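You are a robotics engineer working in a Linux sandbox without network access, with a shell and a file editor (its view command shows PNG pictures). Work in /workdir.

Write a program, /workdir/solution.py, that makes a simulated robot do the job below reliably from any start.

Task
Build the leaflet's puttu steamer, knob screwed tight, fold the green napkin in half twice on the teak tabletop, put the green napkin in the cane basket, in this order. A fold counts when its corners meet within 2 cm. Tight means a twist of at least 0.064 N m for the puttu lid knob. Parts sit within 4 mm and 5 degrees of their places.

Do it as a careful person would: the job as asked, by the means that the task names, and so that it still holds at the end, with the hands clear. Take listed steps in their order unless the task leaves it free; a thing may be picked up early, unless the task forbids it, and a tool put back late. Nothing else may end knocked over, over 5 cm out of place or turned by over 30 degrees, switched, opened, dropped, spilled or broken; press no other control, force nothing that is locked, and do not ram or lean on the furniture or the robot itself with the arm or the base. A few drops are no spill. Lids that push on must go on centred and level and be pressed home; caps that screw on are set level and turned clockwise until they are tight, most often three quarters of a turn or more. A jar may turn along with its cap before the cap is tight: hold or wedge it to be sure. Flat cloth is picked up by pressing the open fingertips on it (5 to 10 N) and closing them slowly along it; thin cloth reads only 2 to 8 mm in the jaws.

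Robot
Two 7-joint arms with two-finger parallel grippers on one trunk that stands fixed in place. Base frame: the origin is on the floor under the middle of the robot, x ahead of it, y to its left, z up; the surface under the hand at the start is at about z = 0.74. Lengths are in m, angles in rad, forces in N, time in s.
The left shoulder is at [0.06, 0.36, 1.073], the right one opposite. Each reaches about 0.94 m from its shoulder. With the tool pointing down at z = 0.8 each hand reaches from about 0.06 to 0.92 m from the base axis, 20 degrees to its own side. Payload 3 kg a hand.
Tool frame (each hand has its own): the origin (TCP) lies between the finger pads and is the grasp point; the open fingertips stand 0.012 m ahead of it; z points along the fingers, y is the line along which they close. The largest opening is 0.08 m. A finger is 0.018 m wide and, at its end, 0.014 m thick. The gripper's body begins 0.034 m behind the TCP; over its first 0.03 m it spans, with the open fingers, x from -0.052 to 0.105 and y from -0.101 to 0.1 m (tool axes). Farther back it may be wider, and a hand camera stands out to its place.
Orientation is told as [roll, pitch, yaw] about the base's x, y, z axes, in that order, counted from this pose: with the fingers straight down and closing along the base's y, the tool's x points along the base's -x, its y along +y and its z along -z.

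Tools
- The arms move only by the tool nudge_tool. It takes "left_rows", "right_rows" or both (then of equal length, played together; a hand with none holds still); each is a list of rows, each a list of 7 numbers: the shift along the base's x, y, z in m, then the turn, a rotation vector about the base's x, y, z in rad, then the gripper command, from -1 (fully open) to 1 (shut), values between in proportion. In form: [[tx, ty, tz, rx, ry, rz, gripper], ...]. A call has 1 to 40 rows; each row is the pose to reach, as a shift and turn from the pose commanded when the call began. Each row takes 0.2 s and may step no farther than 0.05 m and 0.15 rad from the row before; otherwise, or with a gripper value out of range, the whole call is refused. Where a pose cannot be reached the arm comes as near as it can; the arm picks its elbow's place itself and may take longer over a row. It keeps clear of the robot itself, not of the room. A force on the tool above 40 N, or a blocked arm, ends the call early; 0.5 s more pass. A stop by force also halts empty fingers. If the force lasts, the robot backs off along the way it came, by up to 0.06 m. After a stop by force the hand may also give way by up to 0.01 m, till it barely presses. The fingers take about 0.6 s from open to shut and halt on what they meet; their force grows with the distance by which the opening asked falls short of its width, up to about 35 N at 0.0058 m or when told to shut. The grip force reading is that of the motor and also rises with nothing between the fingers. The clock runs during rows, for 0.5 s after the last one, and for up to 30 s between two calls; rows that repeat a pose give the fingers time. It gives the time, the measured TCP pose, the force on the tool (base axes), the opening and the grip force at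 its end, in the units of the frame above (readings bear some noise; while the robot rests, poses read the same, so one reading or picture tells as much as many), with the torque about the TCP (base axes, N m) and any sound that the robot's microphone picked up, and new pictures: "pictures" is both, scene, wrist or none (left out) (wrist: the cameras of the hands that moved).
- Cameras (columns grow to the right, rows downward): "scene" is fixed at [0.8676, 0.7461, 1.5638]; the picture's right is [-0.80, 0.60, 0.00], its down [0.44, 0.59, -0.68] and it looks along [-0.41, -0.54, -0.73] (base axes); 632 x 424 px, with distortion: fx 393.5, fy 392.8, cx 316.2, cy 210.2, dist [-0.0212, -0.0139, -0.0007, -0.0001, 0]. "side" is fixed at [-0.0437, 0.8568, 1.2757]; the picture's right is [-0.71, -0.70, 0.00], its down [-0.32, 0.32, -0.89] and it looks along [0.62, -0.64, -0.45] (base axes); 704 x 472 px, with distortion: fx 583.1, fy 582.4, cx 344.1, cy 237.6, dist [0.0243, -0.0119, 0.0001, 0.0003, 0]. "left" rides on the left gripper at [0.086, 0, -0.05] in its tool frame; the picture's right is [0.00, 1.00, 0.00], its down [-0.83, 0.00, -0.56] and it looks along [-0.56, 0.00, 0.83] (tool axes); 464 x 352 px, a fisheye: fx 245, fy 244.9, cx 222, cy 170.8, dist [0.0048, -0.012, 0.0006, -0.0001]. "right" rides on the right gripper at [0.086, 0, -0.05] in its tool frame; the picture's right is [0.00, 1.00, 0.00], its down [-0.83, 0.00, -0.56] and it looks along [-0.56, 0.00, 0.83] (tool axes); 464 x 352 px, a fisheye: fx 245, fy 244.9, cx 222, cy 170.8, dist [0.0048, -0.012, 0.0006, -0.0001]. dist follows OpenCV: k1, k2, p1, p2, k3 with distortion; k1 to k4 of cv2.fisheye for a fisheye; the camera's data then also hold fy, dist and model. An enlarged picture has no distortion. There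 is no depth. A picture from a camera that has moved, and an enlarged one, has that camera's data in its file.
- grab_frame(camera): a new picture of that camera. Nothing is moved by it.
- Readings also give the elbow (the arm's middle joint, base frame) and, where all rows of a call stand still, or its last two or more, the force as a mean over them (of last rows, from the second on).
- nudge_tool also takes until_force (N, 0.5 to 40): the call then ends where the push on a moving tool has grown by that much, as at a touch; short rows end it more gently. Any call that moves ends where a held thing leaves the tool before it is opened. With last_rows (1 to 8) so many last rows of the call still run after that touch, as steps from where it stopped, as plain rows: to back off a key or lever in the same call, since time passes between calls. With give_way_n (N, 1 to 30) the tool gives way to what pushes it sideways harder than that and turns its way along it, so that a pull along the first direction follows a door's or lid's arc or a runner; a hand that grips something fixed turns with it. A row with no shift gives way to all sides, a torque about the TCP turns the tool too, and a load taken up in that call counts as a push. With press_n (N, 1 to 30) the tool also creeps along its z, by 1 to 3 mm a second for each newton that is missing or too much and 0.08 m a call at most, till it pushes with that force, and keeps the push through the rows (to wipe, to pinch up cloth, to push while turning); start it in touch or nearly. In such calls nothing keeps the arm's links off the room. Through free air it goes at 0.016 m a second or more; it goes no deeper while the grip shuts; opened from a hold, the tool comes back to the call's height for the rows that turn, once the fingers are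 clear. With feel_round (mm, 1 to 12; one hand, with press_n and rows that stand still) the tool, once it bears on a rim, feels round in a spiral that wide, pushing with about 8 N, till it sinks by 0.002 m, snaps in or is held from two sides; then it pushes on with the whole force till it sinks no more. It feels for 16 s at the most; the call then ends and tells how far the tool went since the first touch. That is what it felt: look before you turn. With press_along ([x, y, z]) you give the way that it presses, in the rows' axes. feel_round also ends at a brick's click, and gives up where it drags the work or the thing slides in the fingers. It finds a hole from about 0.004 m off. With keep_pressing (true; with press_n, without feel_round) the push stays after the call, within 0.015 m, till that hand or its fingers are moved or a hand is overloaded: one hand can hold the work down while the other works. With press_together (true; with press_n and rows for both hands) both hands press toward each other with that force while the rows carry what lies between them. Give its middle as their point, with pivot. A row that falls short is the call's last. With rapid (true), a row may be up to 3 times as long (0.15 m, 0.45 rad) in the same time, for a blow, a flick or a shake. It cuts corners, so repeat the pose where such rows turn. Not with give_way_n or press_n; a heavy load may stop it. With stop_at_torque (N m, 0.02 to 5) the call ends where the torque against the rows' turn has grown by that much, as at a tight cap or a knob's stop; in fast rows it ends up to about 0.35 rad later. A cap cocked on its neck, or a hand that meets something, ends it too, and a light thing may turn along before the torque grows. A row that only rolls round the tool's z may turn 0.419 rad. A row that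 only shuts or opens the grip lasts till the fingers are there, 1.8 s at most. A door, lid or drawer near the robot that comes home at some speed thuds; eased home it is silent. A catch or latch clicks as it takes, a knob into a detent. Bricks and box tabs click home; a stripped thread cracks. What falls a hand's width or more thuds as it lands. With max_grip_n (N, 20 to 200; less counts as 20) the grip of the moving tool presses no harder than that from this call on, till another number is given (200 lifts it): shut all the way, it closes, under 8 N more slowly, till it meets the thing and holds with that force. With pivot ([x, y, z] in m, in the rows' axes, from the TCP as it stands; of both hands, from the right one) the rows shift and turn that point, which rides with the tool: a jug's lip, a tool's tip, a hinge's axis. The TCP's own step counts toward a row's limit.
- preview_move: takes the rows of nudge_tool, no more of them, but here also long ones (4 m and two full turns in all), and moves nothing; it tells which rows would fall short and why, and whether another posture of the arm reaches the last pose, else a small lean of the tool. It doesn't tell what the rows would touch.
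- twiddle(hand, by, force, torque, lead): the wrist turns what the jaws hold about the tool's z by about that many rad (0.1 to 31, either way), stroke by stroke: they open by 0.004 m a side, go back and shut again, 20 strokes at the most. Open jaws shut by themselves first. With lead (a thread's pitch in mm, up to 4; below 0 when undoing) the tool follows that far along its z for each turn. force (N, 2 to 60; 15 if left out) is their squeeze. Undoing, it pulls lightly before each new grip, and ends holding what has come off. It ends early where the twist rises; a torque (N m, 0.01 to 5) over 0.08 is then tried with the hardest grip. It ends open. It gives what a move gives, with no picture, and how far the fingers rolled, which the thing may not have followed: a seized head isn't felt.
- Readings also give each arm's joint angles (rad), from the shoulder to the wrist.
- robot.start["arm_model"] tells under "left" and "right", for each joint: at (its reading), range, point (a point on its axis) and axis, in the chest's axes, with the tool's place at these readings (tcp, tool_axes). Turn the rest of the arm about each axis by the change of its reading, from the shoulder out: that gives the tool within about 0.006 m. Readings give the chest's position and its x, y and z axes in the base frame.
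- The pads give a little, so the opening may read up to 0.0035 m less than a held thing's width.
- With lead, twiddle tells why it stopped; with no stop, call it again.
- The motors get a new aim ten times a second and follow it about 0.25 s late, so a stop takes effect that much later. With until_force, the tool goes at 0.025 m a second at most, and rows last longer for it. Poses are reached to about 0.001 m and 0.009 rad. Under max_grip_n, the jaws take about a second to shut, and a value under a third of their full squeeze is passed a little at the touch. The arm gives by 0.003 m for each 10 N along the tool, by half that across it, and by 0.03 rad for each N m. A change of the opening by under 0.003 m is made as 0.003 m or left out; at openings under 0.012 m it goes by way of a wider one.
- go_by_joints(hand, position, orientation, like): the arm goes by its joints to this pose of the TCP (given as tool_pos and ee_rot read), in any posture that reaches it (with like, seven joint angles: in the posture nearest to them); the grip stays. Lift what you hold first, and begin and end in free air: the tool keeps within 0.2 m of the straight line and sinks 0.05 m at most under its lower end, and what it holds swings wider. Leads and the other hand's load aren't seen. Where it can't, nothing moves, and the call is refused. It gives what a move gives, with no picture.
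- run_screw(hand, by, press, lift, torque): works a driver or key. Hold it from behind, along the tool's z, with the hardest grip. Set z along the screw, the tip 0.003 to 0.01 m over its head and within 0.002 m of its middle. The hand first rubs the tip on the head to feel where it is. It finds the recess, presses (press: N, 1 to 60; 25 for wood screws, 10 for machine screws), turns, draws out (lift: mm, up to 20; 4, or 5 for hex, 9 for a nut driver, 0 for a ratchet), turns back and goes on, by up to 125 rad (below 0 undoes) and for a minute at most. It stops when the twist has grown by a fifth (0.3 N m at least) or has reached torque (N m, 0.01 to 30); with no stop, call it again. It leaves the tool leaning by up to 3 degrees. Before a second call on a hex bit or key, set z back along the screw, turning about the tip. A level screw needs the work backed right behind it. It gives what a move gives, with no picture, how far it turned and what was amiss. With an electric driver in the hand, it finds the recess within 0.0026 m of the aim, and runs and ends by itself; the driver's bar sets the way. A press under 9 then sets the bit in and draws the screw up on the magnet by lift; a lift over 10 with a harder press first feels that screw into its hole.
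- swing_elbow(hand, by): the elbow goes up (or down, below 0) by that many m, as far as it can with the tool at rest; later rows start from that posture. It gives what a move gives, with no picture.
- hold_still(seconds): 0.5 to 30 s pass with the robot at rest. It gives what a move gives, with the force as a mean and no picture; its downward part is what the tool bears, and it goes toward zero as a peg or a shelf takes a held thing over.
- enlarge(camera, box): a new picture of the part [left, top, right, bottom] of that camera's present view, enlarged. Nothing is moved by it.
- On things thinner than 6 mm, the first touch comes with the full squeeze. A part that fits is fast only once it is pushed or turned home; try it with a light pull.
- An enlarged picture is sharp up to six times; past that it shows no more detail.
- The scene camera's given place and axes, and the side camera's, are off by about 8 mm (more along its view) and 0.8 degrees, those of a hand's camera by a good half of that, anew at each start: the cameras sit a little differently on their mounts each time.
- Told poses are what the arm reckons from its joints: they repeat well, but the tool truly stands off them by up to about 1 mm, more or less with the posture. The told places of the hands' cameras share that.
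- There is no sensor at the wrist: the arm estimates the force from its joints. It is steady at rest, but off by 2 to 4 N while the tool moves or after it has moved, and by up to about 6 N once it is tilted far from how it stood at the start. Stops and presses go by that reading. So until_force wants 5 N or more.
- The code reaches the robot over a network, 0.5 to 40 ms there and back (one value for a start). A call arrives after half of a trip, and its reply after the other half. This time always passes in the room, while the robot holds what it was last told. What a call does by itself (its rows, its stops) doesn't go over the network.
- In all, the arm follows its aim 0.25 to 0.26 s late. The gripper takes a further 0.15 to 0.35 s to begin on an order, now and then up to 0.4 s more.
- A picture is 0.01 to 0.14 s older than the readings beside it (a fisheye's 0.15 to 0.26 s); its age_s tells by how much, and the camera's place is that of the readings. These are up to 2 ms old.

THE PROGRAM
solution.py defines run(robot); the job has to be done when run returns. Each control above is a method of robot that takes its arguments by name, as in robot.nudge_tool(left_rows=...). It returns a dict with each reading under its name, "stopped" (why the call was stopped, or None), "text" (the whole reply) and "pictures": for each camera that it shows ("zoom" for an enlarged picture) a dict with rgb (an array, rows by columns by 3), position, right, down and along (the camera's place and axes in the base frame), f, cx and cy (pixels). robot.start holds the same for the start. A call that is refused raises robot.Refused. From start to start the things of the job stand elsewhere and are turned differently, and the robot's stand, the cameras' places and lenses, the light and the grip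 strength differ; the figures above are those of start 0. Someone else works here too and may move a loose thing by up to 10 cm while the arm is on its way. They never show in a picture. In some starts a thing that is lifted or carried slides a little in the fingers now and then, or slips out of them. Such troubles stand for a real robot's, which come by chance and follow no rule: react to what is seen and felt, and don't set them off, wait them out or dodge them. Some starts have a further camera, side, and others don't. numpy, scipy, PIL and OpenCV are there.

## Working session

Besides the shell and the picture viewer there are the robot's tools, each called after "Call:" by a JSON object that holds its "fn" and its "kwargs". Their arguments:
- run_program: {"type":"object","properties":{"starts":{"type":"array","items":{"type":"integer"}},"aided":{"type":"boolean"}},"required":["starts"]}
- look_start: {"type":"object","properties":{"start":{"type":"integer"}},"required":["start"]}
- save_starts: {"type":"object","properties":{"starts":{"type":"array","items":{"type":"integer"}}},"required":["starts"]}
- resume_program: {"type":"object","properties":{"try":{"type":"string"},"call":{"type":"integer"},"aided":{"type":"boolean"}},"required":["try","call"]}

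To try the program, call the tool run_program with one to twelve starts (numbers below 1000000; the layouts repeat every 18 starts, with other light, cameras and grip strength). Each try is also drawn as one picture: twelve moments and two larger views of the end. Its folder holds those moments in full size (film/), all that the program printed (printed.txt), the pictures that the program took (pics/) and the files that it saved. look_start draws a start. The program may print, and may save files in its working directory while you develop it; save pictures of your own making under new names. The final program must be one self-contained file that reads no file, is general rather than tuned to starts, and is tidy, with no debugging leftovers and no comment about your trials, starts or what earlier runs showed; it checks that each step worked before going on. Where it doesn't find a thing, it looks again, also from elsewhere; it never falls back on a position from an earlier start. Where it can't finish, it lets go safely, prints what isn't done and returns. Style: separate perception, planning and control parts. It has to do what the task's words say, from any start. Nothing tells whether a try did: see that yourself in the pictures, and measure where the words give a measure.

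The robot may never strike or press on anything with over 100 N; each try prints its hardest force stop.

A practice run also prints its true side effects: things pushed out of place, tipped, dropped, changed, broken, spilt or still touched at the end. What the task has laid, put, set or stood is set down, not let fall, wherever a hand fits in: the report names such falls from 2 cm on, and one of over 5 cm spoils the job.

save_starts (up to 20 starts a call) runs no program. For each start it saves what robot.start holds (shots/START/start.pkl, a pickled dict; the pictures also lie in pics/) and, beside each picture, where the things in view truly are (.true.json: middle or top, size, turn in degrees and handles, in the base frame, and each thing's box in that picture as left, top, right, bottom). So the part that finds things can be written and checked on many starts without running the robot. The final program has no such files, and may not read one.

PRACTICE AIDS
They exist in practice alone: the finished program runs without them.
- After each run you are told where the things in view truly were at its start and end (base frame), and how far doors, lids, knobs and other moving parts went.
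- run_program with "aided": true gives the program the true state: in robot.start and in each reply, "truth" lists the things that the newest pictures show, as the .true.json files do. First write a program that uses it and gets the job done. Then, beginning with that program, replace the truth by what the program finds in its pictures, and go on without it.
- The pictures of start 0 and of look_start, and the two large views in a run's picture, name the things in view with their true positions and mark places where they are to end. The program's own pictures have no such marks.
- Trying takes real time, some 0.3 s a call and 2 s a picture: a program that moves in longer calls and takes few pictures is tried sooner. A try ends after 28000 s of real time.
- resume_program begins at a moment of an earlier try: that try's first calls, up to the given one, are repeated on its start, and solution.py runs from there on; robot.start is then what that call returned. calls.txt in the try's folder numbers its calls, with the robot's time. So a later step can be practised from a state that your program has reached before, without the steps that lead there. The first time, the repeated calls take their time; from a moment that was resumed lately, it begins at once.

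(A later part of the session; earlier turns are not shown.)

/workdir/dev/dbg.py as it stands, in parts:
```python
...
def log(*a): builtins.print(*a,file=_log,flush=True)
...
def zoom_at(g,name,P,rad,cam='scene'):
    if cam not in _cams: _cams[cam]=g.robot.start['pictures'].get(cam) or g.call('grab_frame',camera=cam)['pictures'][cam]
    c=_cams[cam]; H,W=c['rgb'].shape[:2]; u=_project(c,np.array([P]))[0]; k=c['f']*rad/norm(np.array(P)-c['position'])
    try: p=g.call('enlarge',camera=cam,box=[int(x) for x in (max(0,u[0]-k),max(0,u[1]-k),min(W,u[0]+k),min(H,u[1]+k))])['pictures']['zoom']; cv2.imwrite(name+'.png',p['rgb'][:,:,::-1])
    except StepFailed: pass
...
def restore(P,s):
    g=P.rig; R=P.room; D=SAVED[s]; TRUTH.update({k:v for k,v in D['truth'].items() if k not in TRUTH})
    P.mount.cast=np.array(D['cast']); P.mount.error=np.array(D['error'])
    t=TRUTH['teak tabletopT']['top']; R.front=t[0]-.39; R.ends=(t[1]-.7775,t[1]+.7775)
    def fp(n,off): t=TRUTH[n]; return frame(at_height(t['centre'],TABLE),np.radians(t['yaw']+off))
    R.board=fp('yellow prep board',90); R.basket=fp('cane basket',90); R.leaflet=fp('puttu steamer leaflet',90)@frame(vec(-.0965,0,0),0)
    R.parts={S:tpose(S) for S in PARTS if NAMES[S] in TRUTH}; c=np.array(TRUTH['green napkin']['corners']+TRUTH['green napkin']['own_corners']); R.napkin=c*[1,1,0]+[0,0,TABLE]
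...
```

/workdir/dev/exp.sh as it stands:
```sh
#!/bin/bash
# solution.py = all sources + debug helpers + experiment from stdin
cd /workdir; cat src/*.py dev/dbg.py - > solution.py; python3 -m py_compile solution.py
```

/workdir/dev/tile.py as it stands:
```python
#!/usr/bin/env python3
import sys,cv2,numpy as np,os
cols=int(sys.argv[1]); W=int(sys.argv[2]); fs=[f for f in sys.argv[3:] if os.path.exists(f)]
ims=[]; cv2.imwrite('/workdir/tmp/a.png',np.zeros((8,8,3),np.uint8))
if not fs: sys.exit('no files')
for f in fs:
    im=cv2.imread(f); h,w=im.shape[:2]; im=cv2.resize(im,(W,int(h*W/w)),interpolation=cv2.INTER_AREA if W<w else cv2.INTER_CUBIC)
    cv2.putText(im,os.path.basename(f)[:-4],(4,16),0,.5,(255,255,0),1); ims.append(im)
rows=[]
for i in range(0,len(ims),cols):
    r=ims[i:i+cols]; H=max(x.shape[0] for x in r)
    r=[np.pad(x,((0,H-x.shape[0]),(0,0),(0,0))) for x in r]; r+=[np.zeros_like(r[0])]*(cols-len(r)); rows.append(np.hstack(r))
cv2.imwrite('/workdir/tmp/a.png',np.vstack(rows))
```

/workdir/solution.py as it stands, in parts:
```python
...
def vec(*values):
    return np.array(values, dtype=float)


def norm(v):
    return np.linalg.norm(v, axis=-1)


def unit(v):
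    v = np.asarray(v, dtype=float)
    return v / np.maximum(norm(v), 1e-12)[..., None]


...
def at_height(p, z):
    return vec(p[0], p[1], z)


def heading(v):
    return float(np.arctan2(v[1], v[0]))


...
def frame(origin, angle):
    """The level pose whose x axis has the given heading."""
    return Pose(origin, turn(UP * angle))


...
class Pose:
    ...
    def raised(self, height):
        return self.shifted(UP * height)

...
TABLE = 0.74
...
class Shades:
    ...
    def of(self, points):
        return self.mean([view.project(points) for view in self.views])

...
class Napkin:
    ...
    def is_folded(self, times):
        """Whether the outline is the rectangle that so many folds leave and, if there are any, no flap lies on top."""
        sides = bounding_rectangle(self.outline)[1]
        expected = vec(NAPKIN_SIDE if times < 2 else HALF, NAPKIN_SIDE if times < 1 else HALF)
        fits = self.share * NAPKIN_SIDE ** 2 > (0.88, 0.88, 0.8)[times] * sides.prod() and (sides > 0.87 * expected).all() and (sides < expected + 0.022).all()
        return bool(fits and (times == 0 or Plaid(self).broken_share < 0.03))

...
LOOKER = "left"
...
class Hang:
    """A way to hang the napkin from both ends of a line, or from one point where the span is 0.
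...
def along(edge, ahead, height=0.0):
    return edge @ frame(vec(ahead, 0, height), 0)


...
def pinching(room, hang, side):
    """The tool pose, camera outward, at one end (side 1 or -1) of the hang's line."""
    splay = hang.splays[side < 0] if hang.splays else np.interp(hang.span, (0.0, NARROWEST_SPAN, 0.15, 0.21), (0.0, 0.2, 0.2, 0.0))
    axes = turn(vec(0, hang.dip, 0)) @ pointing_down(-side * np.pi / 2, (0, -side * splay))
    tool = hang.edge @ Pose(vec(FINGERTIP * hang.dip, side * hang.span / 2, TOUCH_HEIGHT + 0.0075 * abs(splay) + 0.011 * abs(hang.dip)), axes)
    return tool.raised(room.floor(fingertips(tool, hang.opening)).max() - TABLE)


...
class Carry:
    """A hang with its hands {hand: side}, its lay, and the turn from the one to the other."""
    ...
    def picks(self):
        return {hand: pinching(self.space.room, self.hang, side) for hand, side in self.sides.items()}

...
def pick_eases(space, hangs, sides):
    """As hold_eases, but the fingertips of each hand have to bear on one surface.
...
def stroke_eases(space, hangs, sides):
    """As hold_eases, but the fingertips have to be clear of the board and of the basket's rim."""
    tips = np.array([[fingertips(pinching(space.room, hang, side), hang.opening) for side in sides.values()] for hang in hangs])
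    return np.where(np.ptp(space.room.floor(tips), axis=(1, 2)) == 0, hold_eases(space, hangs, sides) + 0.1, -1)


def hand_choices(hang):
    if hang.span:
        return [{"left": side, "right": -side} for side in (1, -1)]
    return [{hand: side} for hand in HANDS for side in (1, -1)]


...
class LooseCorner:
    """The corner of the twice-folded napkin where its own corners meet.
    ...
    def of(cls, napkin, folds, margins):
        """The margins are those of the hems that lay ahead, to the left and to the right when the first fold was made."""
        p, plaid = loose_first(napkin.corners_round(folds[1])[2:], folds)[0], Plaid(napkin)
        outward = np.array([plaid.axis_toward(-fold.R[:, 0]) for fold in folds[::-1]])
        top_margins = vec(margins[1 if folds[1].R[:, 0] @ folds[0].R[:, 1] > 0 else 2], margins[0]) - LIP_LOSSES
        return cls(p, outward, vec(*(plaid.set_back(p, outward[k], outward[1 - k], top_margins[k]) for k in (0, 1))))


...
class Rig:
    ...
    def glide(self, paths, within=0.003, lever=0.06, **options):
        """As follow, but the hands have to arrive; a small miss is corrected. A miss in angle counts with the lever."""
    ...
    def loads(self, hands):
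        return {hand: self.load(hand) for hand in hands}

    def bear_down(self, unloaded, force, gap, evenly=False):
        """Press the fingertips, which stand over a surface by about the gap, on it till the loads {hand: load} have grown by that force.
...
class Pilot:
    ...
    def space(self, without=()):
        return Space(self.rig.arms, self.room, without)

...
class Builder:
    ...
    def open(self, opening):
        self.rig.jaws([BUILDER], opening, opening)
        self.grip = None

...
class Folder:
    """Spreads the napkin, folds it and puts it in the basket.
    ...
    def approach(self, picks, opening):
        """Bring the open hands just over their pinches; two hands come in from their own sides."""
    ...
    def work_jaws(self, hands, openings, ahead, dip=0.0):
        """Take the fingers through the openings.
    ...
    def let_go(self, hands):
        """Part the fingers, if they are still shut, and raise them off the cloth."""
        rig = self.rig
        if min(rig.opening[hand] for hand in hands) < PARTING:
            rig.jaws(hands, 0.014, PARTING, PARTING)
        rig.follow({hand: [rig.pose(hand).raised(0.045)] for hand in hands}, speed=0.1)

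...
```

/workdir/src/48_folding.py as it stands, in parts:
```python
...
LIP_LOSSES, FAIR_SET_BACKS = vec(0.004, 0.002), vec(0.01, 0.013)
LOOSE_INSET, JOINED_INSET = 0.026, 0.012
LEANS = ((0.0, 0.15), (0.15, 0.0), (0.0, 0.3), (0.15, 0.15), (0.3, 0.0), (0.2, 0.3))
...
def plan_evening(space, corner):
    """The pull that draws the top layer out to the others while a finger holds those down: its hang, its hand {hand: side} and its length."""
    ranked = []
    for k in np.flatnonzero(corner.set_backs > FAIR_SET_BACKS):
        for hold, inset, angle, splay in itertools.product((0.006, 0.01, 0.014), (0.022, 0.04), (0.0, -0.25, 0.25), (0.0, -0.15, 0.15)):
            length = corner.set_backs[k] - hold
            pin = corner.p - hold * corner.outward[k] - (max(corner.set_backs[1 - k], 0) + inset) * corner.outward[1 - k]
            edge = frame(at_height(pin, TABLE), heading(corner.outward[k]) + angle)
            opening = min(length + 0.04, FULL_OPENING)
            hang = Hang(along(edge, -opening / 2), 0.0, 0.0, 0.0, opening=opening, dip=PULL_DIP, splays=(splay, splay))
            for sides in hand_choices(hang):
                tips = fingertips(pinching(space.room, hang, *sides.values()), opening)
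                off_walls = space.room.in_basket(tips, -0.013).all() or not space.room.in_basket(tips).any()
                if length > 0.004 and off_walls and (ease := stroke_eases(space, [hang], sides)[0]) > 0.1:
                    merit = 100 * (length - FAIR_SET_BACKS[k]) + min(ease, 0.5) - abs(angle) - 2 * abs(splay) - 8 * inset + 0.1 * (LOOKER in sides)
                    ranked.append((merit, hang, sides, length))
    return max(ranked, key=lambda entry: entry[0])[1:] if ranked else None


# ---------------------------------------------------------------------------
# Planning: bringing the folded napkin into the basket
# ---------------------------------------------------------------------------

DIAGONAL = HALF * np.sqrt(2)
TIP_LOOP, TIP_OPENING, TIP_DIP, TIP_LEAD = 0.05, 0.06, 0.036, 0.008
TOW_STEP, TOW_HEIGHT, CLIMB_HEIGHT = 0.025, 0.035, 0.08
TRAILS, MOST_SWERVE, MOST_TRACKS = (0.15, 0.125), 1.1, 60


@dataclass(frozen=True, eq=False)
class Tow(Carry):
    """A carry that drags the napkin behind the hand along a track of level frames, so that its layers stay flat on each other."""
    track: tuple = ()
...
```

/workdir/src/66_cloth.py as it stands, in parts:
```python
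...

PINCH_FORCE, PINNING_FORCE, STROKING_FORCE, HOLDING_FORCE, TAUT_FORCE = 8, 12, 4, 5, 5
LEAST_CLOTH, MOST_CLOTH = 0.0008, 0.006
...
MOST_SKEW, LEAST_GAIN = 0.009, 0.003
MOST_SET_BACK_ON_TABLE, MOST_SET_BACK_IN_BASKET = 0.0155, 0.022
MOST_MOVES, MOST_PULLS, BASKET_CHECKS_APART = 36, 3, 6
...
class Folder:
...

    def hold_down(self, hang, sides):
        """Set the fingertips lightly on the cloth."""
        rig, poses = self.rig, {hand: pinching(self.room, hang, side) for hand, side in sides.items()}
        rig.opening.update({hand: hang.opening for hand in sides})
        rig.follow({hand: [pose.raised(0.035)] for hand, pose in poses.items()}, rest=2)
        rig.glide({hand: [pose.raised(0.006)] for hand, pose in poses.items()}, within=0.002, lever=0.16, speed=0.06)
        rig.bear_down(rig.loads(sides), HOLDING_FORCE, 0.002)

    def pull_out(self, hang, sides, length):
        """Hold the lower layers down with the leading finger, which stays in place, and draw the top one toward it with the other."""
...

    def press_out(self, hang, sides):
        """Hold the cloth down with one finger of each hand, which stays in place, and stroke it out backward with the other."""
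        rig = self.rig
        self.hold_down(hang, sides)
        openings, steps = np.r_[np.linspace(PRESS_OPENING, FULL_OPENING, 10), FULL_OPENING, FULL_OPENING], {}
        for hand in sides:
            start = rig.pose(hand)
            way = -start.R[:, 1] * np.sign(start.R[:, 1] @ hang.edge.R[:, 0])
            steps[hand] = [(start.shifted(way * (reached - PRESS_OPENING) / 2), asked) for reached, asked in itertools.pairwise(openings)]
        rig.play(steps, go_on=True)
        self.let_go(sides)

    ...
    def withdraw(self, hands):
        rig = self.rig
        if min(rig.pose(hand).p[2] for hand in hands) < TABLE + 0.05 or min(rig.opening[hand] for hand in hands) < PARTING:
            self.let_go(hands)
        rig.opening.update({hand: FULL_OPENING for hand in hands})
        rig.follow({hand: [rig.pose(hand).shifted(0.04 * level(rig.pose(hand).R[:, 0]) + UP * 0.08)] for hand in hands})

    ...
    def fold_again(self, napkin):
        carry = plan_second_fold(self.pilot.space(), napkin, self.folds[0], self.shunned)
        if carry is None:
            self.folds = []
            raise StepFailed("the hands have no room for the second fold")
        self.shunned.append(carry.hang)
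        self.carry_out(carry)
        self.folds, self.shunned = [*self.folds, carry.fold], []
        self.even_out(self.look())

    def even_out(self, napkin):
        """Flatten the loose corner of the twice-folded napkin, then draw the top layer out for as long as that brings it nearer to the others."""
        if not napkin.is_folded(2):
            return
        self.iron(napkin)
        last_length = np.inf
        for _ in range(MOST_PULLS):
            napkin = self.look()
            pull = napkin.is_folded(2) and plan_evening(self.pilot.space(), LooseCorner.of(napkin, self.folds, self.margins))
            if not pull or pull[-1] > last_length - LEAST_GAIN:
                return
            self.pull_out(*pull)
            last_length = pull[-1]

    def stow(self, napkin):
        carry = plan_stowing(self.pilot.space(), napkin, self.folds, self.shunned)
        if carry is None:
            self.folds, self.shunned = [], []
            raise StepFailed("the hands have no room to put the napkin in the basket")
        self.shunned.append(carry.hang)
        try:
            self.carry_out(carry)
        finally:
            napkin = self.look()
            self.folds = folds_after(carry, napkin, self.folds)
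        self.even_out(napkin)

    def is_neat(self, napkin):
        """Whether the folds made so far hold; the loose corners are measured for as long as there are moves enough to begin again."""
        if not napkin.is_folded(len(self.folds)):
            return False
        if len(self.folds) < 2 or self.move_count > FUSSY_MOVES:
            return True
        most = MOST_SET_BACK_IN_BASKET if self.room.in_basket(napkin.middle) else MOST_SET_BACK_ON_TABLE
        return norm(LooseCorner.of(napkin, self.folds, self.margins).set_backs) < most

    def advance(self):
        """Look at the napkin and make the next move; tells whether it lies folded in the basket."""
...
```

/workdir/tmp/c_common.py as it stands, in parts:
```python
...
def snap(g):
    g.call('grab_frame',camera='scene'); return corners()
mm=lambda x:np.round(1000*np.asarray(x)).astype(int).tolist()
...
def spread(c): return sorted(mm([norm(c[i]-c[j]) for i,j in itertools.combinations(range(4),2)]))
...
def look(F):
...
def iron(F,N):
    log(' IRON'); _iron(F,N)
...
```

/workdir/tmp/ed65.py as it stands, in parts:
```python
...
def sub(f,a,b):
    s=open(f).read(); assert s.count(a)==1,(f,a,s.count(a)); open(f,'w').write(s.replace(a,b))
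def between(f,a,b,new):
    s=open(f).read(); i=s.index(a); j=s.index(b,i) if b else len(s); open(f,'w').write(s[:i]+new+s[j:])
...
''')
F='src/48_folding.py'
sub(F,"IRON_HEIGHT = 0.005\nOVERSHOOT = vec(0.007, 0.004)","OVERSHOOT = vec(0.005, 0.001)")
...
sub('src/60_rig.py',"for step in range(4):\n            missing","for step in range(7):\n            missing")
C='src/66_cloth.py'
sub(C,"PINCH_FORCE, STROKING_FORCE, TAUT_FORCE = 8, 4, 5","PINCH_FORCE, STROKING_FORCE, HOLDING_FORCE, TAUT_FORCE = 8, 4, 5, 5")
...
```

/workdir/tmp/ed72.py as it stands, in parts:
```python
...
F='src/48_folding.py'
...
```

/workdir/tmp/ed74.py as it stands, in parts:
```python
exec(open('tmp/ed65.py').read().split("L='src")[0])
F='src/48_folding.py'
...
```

```bash
cd /workdir; cp solution.py tmp/final_072.py; rm -rf tmp/src_072; cp -r src tmp/src_072; ls -d runs/069* runs/070*; cut -c1-150 runs/070*/log.txt | head -30; cat tmp/sv234.py | cut -c1-200 | head -5; for s in 271 284; do grep -E "LOOK" runs/071_start$s/log.txt | tail -5 | cut -c1-140; done
```

```text
runs/069_start234
runs/070_start234
LOOK n01 0.25 f0 0 [183, 181]  #5 t322 real 5
[np.float64(-0.87), array([-0.16, -1.  ,  1.  , -0.41]), 0, 0.08]
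 PLAN stow span 0.000 26>-138 [122, -359] run 0.00 (0.0, 0.0) r
  before (8,2,4) (13,5,1) (17,-4,17) (8,3,7) d [3, 7, 8, 16, 17, 19] #9 real 16
  pinch [0.0054] z [0.2] 3 [14] [[9.8, 0.02]] [0.03] #14
  pinched (8,3,4) (12,6,1) (17,-4,17) (8,5,7) d [3, 6, 8, 16, 17, 19] #15 real 47
  at 8 (10,9,4) (14,12,1) (18,1,17) (9,10,7) d [3, 6, 8, 16, 17, 20] #18 real 72
  at 16 (4,27,4) (9,30,1) (13,19,17) (5,29,7) d [4, 6, 7, 16, 17, 20] #22 real 92
  at 19 (5,23,4) (9,26,1) (13,14,17) (5,25,7) d [4, 6, 7, 17, 18, 21] #25 real 103
  at 23 (25,5,4) (29,9,1) (34,-3,17) (25,7,7) d [4, 6, 8, 17, 18, 21] #28 real 117
  at 27 (7,-2,1) (11,2,1) (9,-4,7) (5,0,2) d [3, 6, 7, 7, 8, 8] #31 real 128
  at 31 (31,6,36) (32,3,35) (35,4,42) (28,6,40) d [2, 5, 6, 7, 7, 8] #34 real 143
  at 35 (-3,-3,9) (-3,-4,6) (3,-8,19) (-5,-2,10) d [2, 3, 5, 13, 13, 15] #37 real 155
  free (1,-3,9) (1,-4,6) (7,-8,19) (0,-1,10) d [2, 3, 5, 13, 13, 15] #42 real 170
LOOK n02 0.25 f2 1 [184, 181] d [2, 3, 5, 13, 13, 15] z [8, 5, 18, 9] #47 t365 real 185
   back [4, -2] true 0(2,4,3) 1(3,3,0) 2(10,4,13) 3(0,4,4) xy 10 3d 15
end t 365.0 real 185
SAVED={0:{'truth': {'puttu pot': {'name': 'puttu pot', 'centre': [0.541, 0.691, 0.789], 'size': [0.115, 0.115, 0.098], 'yaw': -25.0, 'tilt': 0, 'foot_top_z': [0.74, 0.838]}, 'steam nozzle': {'name': '
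LOOK n09 0.25 f2 1 [180, 180] d [2, 11, 11, 11, 17, 17] z [11, 13, 0, 0] #197 t370 real 1020
LOOK n10 0.25 f2 1 [181, 180] d [2, 8, 9, 9, 15, 15] z [9, 13, 0, 0] #211 t385 real 1058
LOOK n11 0.25 f2 1 [181, 180] d [2, 8, 9, 9, 15, 15] z [9, 13, 0, 0] #215 t388 real 1062
LOOK n12 0.24 f2 1 [182, 181] d [2, 11, 12, 16, 22, 23] z [16, 21, 5, 5] #242 t425 real 1254
LOOK n13 0.24 f2 1 [181, 181] d [2, 11, 12, 16, 22, 23] z [16, 21, 5, 5] #246 t428 real 1261
LOOK n11 0.25 f2 1 [183, 181] d [6, 6, 6, 11, 11, 14] z [13, 5, 4, 0] #260 t512 real 1367
LOOK n12 0.25 f2 1 [182, 180] d [5, 6, 7, 10, 11, 14] z [13, 5, 5, 0] #275 t534 real 1408
LOOK n13 0.25 f2 1 [182, 181] d [5, 6, 7, 10, 11, 14] z [13, 5, 5, 0] #279 t536 real 1413
LOOK n14 0.25 f2 1 [187, 182] d [9, 10, 13, 16, 17, 20] z [21, 12, 14, 5] #306 t572 real 1549
LOOK n15 0.25 f2 1 [187, 182] d [9, 10, 13, 16, 17, 20] z [21, 12, 14, 5] #310 t575 real 1554
```

```bash
cd /workdir; cat > tmp/e_r4.py <<'EOF'
def st(F,tag,K):
    c=snap(F.rig); d=(K.p-c)@K.outward.T
    log(tag,*['%d(%d,%d,%d)'%(i,*mm(d[i]),mm(c[i,2]-.741)) for i in range(4)],'d',spread(c)[-1],'real %.0f'%(time.time()-T0))
def crimp(F,K,tag,to,loop,opening,inset,diag,dip):
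    g=F.rig; S=F.pilot.space(); out=unit(K.outward.sum(0)) if diag else K.outward[0]
    edge=along(frame(at_height(K.p-inset*K.outward[1],TABLE),heading(out)),opening/2-loop)
    H=Hang(edge,0.,0.,0.,opening=opening,dip=dip,splays=(0,0),pinned=True)
    sides=max(hand_choices(H),key=lambda s:min(pick_eases(S,[H],s)[0],.6)+.1*('left' in s)); C=Carry(S,H,sides); picks=C.picks; a=edge.R[:,0]
    F.approach(picks,opening); g.glide({h:[p.raised(.004)] for h,p in picks.items()},within=.0014,lever=.16,speed=.1)
    g.bear_down(g.loads(picks),10,.003,evenly=True); st(F,tag+' down',K)
    o=np.linspace(opening,max(to,.012),6)[1:]; F.work_jaws(picks,[*o,to,to],a); st(F,tag+' shut',K); zoom_at(g,tag+'a',K.p,.06)
    F.work_jaws(picks,[*np.arange(max(to,.004)+.008,opening+.006,.008),opening+.01,opening+.01],a); F.let_go(picks); st(F,tag+' free',K); zoom_at(g,tag+'b',K.p,.06)
@guarded
def run(P):
    restore(P,0); g=P.rig; R=P.room; F=Folder(P); c=snap(g); N=F.look()
    F.folds=[frame(N.middle,np.radians(75)),frame(N.middle,np.radians(-14.5))]; F.margins=[.03]*3
    K=LooseCorner.of(N,F.folds,F.margins); st(F,'before',K)
    crimp(F,K,'A',.018,.056,.044,.018,False,.02)
    crimp(F,K,'B',0.,.056,.044,.018,False,.02)
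    crimp(F,K,'C',0.,.05,.06,0.,True,.036)
EOF
cat tmp/sv234.py tmp/c_common.py tmp/e_r4.py | dev/exp.sh; python dev/lint.py solution.py | grep UNDEF
```

```text
(no output)
```

Call:
{"fn": "resume_program", "kwargs": {"try": "066_start234", "call": 177, "aided": true}}

```text
start 234: the program ran to its end; ended at 363 s after 54 calls; force stops 0; side effects: none; picture: runs/072_start234/film.png
truly, at the start (base frame, m): puttu pot middle [0.541, 0.308, 0.799], turned -25.0 degrees; steam nozzle middle [0.374, 0.277, 0.772], turned 92.0 degrees; sieve disc middle [0.659, 0.395, 0.764], turned 101.0 degrees; puttu cup lid middle [0.564, 0.476, 0.77], turned -167.0 degrees; puttu cup middle [0.405, 0.494, 0.781], turned 59.0 degrees; puttu lid knob middle [0.397, 0.352, 0.759], turned -100.0 degrees; green napkin middle [0.493, -0.022, 0.764], its own corners [[0.524, -0.028, 0.741], [0.47, 0.064, 0.741], [0.427, 0.028, 0.757], [0.575, -0.16, 0.754]], 18% lying open; teak tabletop top [0.685, 0.003, 0.74], turned -90.0 degrees; cane basket top [0.485, -0.308, 0.745], turned -98.0 degrees; yellow prep board middle [0.497, 0.361, 0.745], turned -88.0 degrees; cane basket middle [0.485, -0.308, 0.757], turned -98.0 degrees; puttu steamer leaflet middle [0.845, 0.402, 0.873], turned -75.0 degrees
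truly, at the end (base frame, m): puttu pot middle [0.541, 0.691, 0.789], turned -25.0 degrees; steam nozzle middle [0.374, 0.277, 0.772], turned 92.0 degrees; sieve disc middle [0.659, 0.395, 0.764], turned 101.0 degrees; puttu cup lid middle [0.564, 0.476, 0.77], turned -167.0 degrees; puttu cup middle [0.405, 0.494, 0.781], turned 59.0 degrees; puttu lid knob middle [0.397, 0.352, 0.759], turned -100.0 degrees; green napkin middle [0.413, 0.036, 0.743], its own corners [[0.311, -0.007, 0.751], [0.312, -0.002, 0.749], [0.343, -0.001, 0.743], [0.316, -0.002, 0.749]], 26% lying open; teak tabletop top [0.685, 0.003, 0.74], turned -90.0 degrees; cane basket top [0.485, -0.308, 0.745], turned -98.0 degrees; cane basket middle [0.485, -0.308, 0.757], turned -98.0 degrees; yellow prep board middle [0.497, 0.361, 0.745], turned -88.0 degrees
```

```bash
cd /workdir; cut -c1-150 runs/072*/log.txt; python dev/tile.py 3 420 runs/072_start234/{Aa,Ba,Ca,Ab,Bb,Cb}.png
```

```text
LOOK n01 0.25 f0 0 [183, 181]  #5 t322 real 5
before 0(1,4,3) 1(2,9,0) 2(12,5,16) 3(-1,4,6) d 19 real 6
A down 0(1,3,0) 1(3,10,-1) 2(14,4,2) 3(-1,2,0) d 15 real 25
A shut 0(26,3,0) 1(12,10,0) 2(42,5,6) 3(27,2,1) d 30 real 34
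A free 0(0,2,0) 1(1,10,0) 2(12,5,3) 3(-3,3,1) d 15 real 45
B down 0(1,2,0) 1(1,10,-1) 2(12,5,1) 3(-3,2,1) d 15 real 62
B shut 0(18,1,3) 1(17,9,0) 2(45,5,1) 3(18,3,5) d 28 real 71
B free 0(-7,3,1) 1(-7,11,0) 2(12,3,4) 3(-10,5,3) d 22 real 82
C down 0(-7,3,1) 1(-7,11,0) 2(10,3,5) 3(-10,5,5) d 20 real 96
C shut 0(34,34,12) 1(26,39,0) 2(42,25,23) 3(30,37,13) d 31 real 106
C free 0(-23,-15,10) 1(-24,-10,8) 2(5,1,2) 3(-20,-9,8) d 34 real 122
end t 362.9 real 122
```

View /workdir/tmp/a.png

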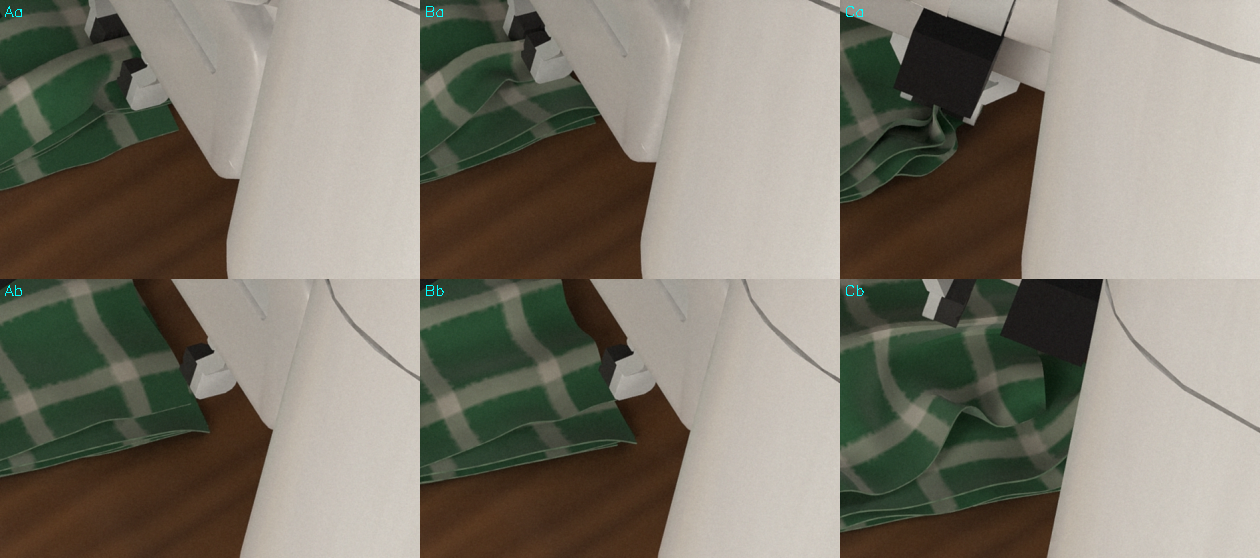

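```bash
cd /workdir; cat > tmp/ed75.py <<'EOF'
exec(open('tmp/ed65.py').read().split("L='src")[0])
F='src/48_folding.py'; C='src/66_cloth.py'
sub(F,'LOOSE_INSET, JOINED_INSET =','CRIMP_OPENING, CRIMP_GAP, CRIMP_DIP, CRIMP_INSETS = 0.044, 0.018, 0.02, vec(0.046, 0.014)\nLOOSE_INSET, JOINED_INSET =')
sub(F,'''    return max(ranked, key=lambda entry: entry[0])[1:] if ranked else None


# ---''','''    return max(ranked, key=lambda entry: entry[0])[1:] if ranked else None


def plan_crimping(space, corner):
    """The hang and the hand {hand: side} that raise a ridge where the turnover has creased the upper layers, so that their edge stands up."""
    pin, ranked = at_height(corner.p - (corner.set_backs.clip(0, 0.025) + CRIMP_INSETS) @ corner.outward, TABLE), []
    for angle, splay in itertools.product((0.0, -0.25, 0.25), (0.0, -0.15, 0.15, -0.3, 0.3)):
        edge = along(frame(pin, heading(corner.outward[0]) + angle), CRIMP_OPENING / 2)
        hang = Hang(edge, 0.0, 0.0, 0.0, opening=CRIMP_OPENING, dip=CRIMP_DIP, splays=(splay, splay), pinned=True)
        opened = replace(hang, edge=along(edge, 0.005), opening=CRIMP_OPENING + 0.01)
        ranked += [(min(ease, 0.5) - abs(angle) - 2 * abs(splay) + 0.1 * (LOOKER in sides), hang, sides) for sides in hand_choices(hang)
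                   if (ease := min(pick_eases(space, [hang], sides)[0], stroke_eases(space, [opened], sides)[0])) > 0.1]
    return max(ranked, key=lambda entry: entry[0])[1:] if ranked else None


# ---''')
sub(C,'PINCH_FORCE, PINNING_FORCE, STROKING_FORCE, HOLDING_FORCE, TAUT_FORCE = 8, 12, 4, 5, 5','PINCH_FORCE, PINNING_FORCE, CRIMPING_FORCE = 8, 12, 10\nSTROKING_FORCE, HOLDING_FORCE, TAUT_FORCE = 4, 5, 5')
sub(C,'= 0.0155, 0.022','= 0.017, 0.022')
sub(C,'''    def hold_down(self, hang, sides):
        """Set the fingertips lightly on the cloth."""''','''    def hold_down(self, hang, sides, force=HOLDING_FORCE):
        """Set the fingertips on the cloth."""''')
sub(C,'rig.bear_down(rig.loads(sides), HOLDING_FORCE, 0.002)','rig.bear_down(rig.loads(sides), force, 0.002, evenly=force > HOLDING_FORCE)')
sub(C,'''    def press_out(self, hang, sides):''','''    def crimp(self, hang, sides):
        """Push the cloth up into a ridge against the trailing finger and stroke it out again, which bends an upturned edge back."""
        self.approach({hand: pinching(self.room, hang, side) for hand, side in sides.items()}, hang.opening)
        try:
            self.hold_down(hang, sides, CRIMPING_FORCE)
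            for opening in (CRIMP_GAP, hang.opening + 0.01):
                openings = np.linspace(self.rig.opening[next(iter(sides))], opening, 6)[1:]
                self.work_jaws(sides, [*openings, opening, opening], hang.edge.R[:, 0])
        finally:
            self.withdraw(sides)

    def press_out(self, hang, sides):''')
between(C,'        self.even_out(self.look())\n','    def stow(self','''        napkin = self.look()
        if napkin.is_folded(2):
            self.iron(napkin)
            napkin = self.even_out(self.look())
            if crimp := napkin.is_folded(2) and plan_crimping(self.pilot.space(), self.loose_corner(napkin)):
                self.crimp(*crimp)

    def loose_corner(self, napkin):
        return LooseCorner.of(napkin, self.folds, self.margins)

    def even_out(self, napkin):
        """Draw the top layer of the twice-folded napkin out for as long as that brings it nearer to the others; gives the napkin as it then lies."""
        last_length = np.inf
        for _ in range(MOST_PULLS):
            pull = napkin.is_folded(2) and plan_evening(self.pilot.space(), self.loose_corner(napkin))
            if not pull or pull[-1] > last_length - LEAST_GAIN:
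                break
            self.pull_out(*pull)
            napkin, last_length = self.look(), pull[-1]
        return napkin

''')
sub(C,'norm(LooseCorner.of(napkin, self.folds, self.margins).set_backs) < most','norm(self.loose_corner(napkin).set_backs) < most')
EOF
python tmp/ed75.py; cat > tmp/e_r5.py <<'EOF'
def st(F,tag,K):
    c=snap(F.rig); d=(K.p-c)@K.outward.T
    log(tag,*['%d(%d,%d,%d)'%(i,*mm(d[i]),mm(c[i,2]-.741)) for i in range(4)],'d',spread(c)[-1],'real %.0f'%(time.time()-T0))
@guarded
def run(P):
    restore(P,0); g=P.rig; R=P.room; F=Folder(P); c=snap(g); N=F.look(); F.move_count=3
    F.folds=[frame(N.middle,np.radians(75)),frame(N.middle,np.radians(-14.5))]; F.margins=[.025]*3
    K=F.loose_corner(N); st(F,'before %s'%mm(K.set_backs),K)
    for add in (.006,-.006):
        c=plan_crimping(P.space(),replace(K,set_backs=vec(.012+add,.005))); F.crimp(*c); st(F,'crimp %s %s %s'%(c[1],c[0].splays,BD),K)
    log(F.advance()); N=F.look()
EOF
cat tmp/sv234.py tmp/c_common.py tmp/e_r5.py | dev/exp.sh; python dev/lint.py solution.py | grep UNDEF
```

```text
(no output)
```

Call:
{"fn": "resume_program", "kwargs": {"try": "066_start234", "call": 177, "aided": true}}

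```text
start 234: the program ran to its end; ended at 369 s after 41 calls; force stops 0; side effects: none; picture: runs/073_start234/film.png
truly, at the start (base frame, m): puttu pot middle [0.541, 0.308, 0.799], turned -25.0 degrees; steam nozzle middle [0.374, 0.277, 0.772], turned 92.0 degrees; sieve disc middle [0.659, 0.395, 0.764], turned 101.0 degrees; puttu cup lid middle [0.564, 0.476, 0.77], turned -167.0 degrees; puttu cup middle [0.405, 0.494, 0.781], turned 59.0 degrees; puttu lid knob middle [0.397, 0.352, 0.759], turned -100.0 degrees; green napkin middle [0.493, -0.022, 0.764], its own corners [[0.524, -0.028, 0.741], [0.47, 0.064, 0.741], [0.427, 0.028, 0.757], [0.575, -0.16, 0.754]], 18% lying open; teak tabletop top [0.685, 0.003, 0.74], turned -90.0 degrees; cane basket top [0.485, -0.308, 0.745], turned -98.0 degrees; yellow prep board middle [0.497, 0.361, 0.745], turned -88.0 degrees; cane basket middle [0.485, -0.308, 0.757], turned -98.0 degrees; puttu steamer leaflet middle [0.845, 0.402, 0.873], turned -75.0 degrees
truly, at the end (base frame, m): puttu pot middle [0.541, 0.691, 0.789], turned -25.0 degrees; steam nozzle middle [0.374, 0.277, 0.772], turned 92.0 degrees; sieve disc middle [0.659, 0.395, 0.764], turned 101.0 degrees; puttu cup lid middle [0.564, 0.476, 0.77], turned -167.0 degrees; puttu cup middle [0.405, 0.494, 0.781], turned 59.0 degrees; puttu lid knob middle [0.397, 0.352, 0.759], turned -100.0 degrees; green napkin middle [0.426, 0.056, 0.743], its own corners [[0.315, 0.011, 0.742], [0.314, 0.019, 0.741], [0.33, 0.007, 0.75], [0.315, 0.012, 0.744]], 26% lying open; teak tabletop top [0.685, 0.003, 0.74], turned -90.0 degrees; cane basket top [0.485, -0.308, 0.745], turned -98.0 degrees; cane basket middle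 [0.485, -0.308, 0.757], turned -98.0 degrees; yellow prep board middle [0.497, 0.361, 0.745], turned -88.0 degrees
Fold 2 is not neat and has to be made again.
Fold 1 is not neat and has to be made again.
```

```bash
cd /workdir; cut -c1-170 runs/073*/log.txt
```

```text
LOOK n01 0.25 f0 0 [183, 181]  #5 t322 real 5
before [7, 3] 0(1,4,3) 1(2,9,0) 2(12,5,16) 3(-1,4,6) d 19 real 6
crimp {'left': -1} (0.0, 0.0) [3, [16], [[8.8, 0.1]], [0.019]] 0(-14,4,2) 1(-12,10,0) 2(1,6,12) 3(-15,4,4) d 18 real 49
crimp {'left': -1} (0.0, 0.0) [3, [15], [[7.7, 0.08]], [0.011]] 0(-26,3,1) 1(-29,10,0) 2(-10,4,9) 3(-26,4,3) d 22 real 87
LOOK n02 0.25 f2 1 [182, 182] d [2, 8, 8, 17, 17, 22] z [1, 0, 9, 3] #35 t356 real 93
   back [19, 1] true 0(3,2,1) 1(-1,9,0) 2(19,3,9) 3(3,2,3) xy 20 3d 22
 PLAN thru span 0.151 -152>150 [135, 100] run 0.43  lr
  #39 t=366.7 nudge_tool stopped in row 3 (left hand): the arm was blocked (arm near the other arm); the commanded pose is now the measured one
  pinch [0.0498, 0.0501] z [26.3, 26.1] #39
Traceback (most recent call last):
  File "solution.py", line 3179, in run
    try: f(P)
         ~^^^
  File "solution.py", line 3319, in run
    log(F.advance()); N=F.look()
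        ~~~~~~~~~^^
  File "solution.py", line 3111, in advance
    (self.improve, self.fold_again, self.stow)[len(self.folds)](napkin)
    ~~~~~~~~~~~~~~~~~~~~~~~~~~~~~~~~~~~~~~~~~~~~~~~~~~~~~~~~~~~^^^^^^^^
  File "solution.py", line 3040, in improve
    self.relay(carry or plan_spreading(space, napkin, self.shunned, skimming))
    ~~~~~~~~~~^^^^^^^^^^^^^^^^^^^^^^^^^^^^^^^^^^^^^^^^^^^^^^^^^^^^^^^^^^^^^^^^
  File "solution.py", line 3019, in relay
    self.carry_out(carry)
    ~~~~~~~~~~~~~~^^^^^^^
  File "solution.py", line 3244, in carry_out
    _co(F,C)
    ~~~^^^^^
  File "solution.py", line 2967, in carry_out
    self.pinch(carry)
    ~~~~~~~~~~^^^^^^^
  File "solution.py", line 3274, in pinch
    try: _pinch(s,c)
         ~~~~~~^^^^^
  File "solution.py", line 2836, in pinch
    rig.glide({hand: [pick.raised(0.003)] for hand, pick in picks.items()}, within=0.0014, lever=0.16, speed=0.12)
    ~~~~~~~~~^^^^^^^^^^^^^^^^^^^^^^^^^^^^^^^^^^^^^^^^^^^^^^^^^^^^^^^^^^^^^^^^^^^^^^^^^^^^^^^^^^^^^^^^^^^^^^^^^^^^^
  File "solution.py", line 2291, in glide
    raise StepFailed(f"a hand did not get to its place ({reply['stopped'] or 'out of reach'})")
<run_path>.StepFailed: a hand did not get to its place (stopped in row 3 (left hand): the arm was blocked (arm near the other arm); the commanded pose is now the measured

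end t 368.9 real 107
```

```bash
cd /workdir; ls src; diff -r src tmp/src_072 | head -200; grep -n "MOST_MOVES\|FUSSY_MOVES" src/*.py
```

```text
00_geometry.py
10_camera.py
20_shapes.py
22_fit.py
24_room.py
30_napkin.py
40_kinematics.py
42_clearance.py
44_grasps.py
46_lays.py
47_spreading.py
48_folding.py
60_rig.py
62_pilot.py
64_steamer.py
66_cloth.py
90_main.py
diff -r src/48_folding.py tmp/src_072/48_folding.py
9d8
< CRIMP_OPENING, CRIMP_GAP, CRIMP_DIP, CRIMP_INSETS = 0.044, 0.018, 0.02, vec(0.046, 0.014)
228,239d226
<     return max(ranked, key=lambda entry: entry[0])[1:] if ranked else None
< 
< 
< def plan_crimping(space, corner):
<     """The hang and the hand {hand: side} that raise a ridge where the turnover has creased the upper layers, so that their edge stands up."""
<     pin, ranked = at_height(corner.p - (corner.set_backs.clip(0, 0.025) + CRIMP_INSETS) @ corner.outward, TABLE), []
<     for angle, splay in itertools.product((0.0, -0.25, 0.25), (0.0, -0.15, 0.15, -0.3, 0.3)):
<         edge = along(frame(pin, heading(corner.outward[0]) + angle), CRIMP_OPENING / 2)
<         hang = Hang(edge, 0.0, 0.0, 0.0, opening=CRIMP_OPENING, dip=CRIMP_DIP, splays=(splay, splay), pinned=True)
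<         opened = replace(hang, edge=along(edge, 0.005), opening=CRIMP_OPENING + 0.01)
<         ranked += [(min(ease, 0.5) - abs(angle) - 2 * abs(splay) + 0.1 * (LOOKER in sides), hang, sides) for sides in hand_choices(hang)
<                    if (ease := min(pick_eases(space, [hang], sides)[0], stroke_eases(space, [opened], sides)[0])) > 0.1]
diff -r src/66_cloth.py tmp/src_072/66_cloth.py
5,6c5
< PINCH_FORCE, PINNING_FORCE, CRIMPING_FORCE = 8, 12, 10
< STROKING_FORCE, HOLDING_FORCE, TAUT_FORCE = 4, 5, 5
---
> PINCH_FORCE, PINNING_FORCE, STROKING_FORCE, HOLDING_FORCE, TAUT_FORCE = 8, 12, 4, 5, 5
10c9
< MOST_SET_BACK_ON_TABLE, MOST_SET_BACK_IN_BASKET = 0.017, 0.022
---
> MOST_SET_BACK_ON_TABLE, MOST_SET_BACK_IN_BASKET = 0.0155, 0.022
123,124c122,123
<     def hold_down(self, hang, sides, force=HOLDING_FORCE):
<         """Set the fingertips on the cloth."""
---
>     def hold_down(self, hang, sides):
>         """Set the fingertips lightly on the cloth."""
129c128
<         rig.bear_down(rig.loads(sides), force, 0.002, evenly=force > HOLDING_FORCE)
---
>         rig.bear_down(rig.loads(sides), HOLDING_FORCE, 0.002)
141,151d139
<     def crimp(self, hang, sides):
<         """Push the cloth up into a ridge against the trailing finger and stroke it out again, which bends an upturned edge back."""
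<         self.approach({hand: pinching(self.room, hang, side) for hand, side in sides.items()}, hang.opening)
<         try:
<             self.hold_down(hang, sides, CRIMPING_FORCE)
<             for opening in (CRIMP_GAP, hang.opening + 0.01):
<                 openings = np.linspace(self.rig.opening[next(iter(sides))], opening, 6)[1:]
<                 self.work_jaws(sides, [*openings, opening, opening], hang.edge.R[:, 0])
<         finally:
<             self.withdraw(sides)
< 
300,308c288
<         napkin = self.look()
<         if napkin.is_folded(2):
<             self.iron(napkin)
<             napkin = self.even_out(self.look())
<             if crimp := napkin.is_folded(2) and plan_crimping(self.pilot.space(), self.loose_corner(napkin)):
<                 self.crimp(*crimp)
< 
<     def loose_corner(self, napkin):
<         return LooseCorner.of(napkin, self.folds, self.margins)
---
>         self.even_out(self.look())
311c291,294
<         """Draw the top layer of the twice-folded napkin out for as long as that brings it nearer to the others; gives the napkin as it then lies."""
---
>         """Flatten the loose corner of the twice-folded napkin, then draw the top layer out for as long as that brings it nearer to the others."""
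>         if not napkin.is_folded(2):
>             return
>         self.iron(napkin)
314c297,298
<             pull = napkin.is_folded(2) and plan_evening(self.pilot.space(), self.loose_corner(napkin))
---
>             napkin = self.look()
>             pull = napkin.is_folded(2) and plan_evening(self.pilot.space(), LooseCorner.of(napkin, self.folds, self.margins))
316c300
<                 break
---
>                 return
318,319c302
<             napkin, last_length = self.look(), pull[-1]
<         return napkin
---
>             last_length = pull[-1]
341c324
<         return norm(self.loose_corner(napkin).set_backs) < most
---
>         return norm(LooseCorner.of(napkin, self.folds, self.margins).set_backs) < most
src/66_cloth.py:11:MOST_MOVES, MOST_PULLS, BASKET_CHECKS_APART = 36, 3, 6
src/66_cloth.py:12:FUSSY_MOVES, FUSSY_LAYS, FUSSY_FOLDS = 22, 5, 2
src/66_cloth.py:338:        if len(self.folds) < 2 or self.move_count > FUSSY_MOVES:
src/66_cloth.py:357:        while self.move_count < MOST_MOVES + 3 * len(self.folds):
```

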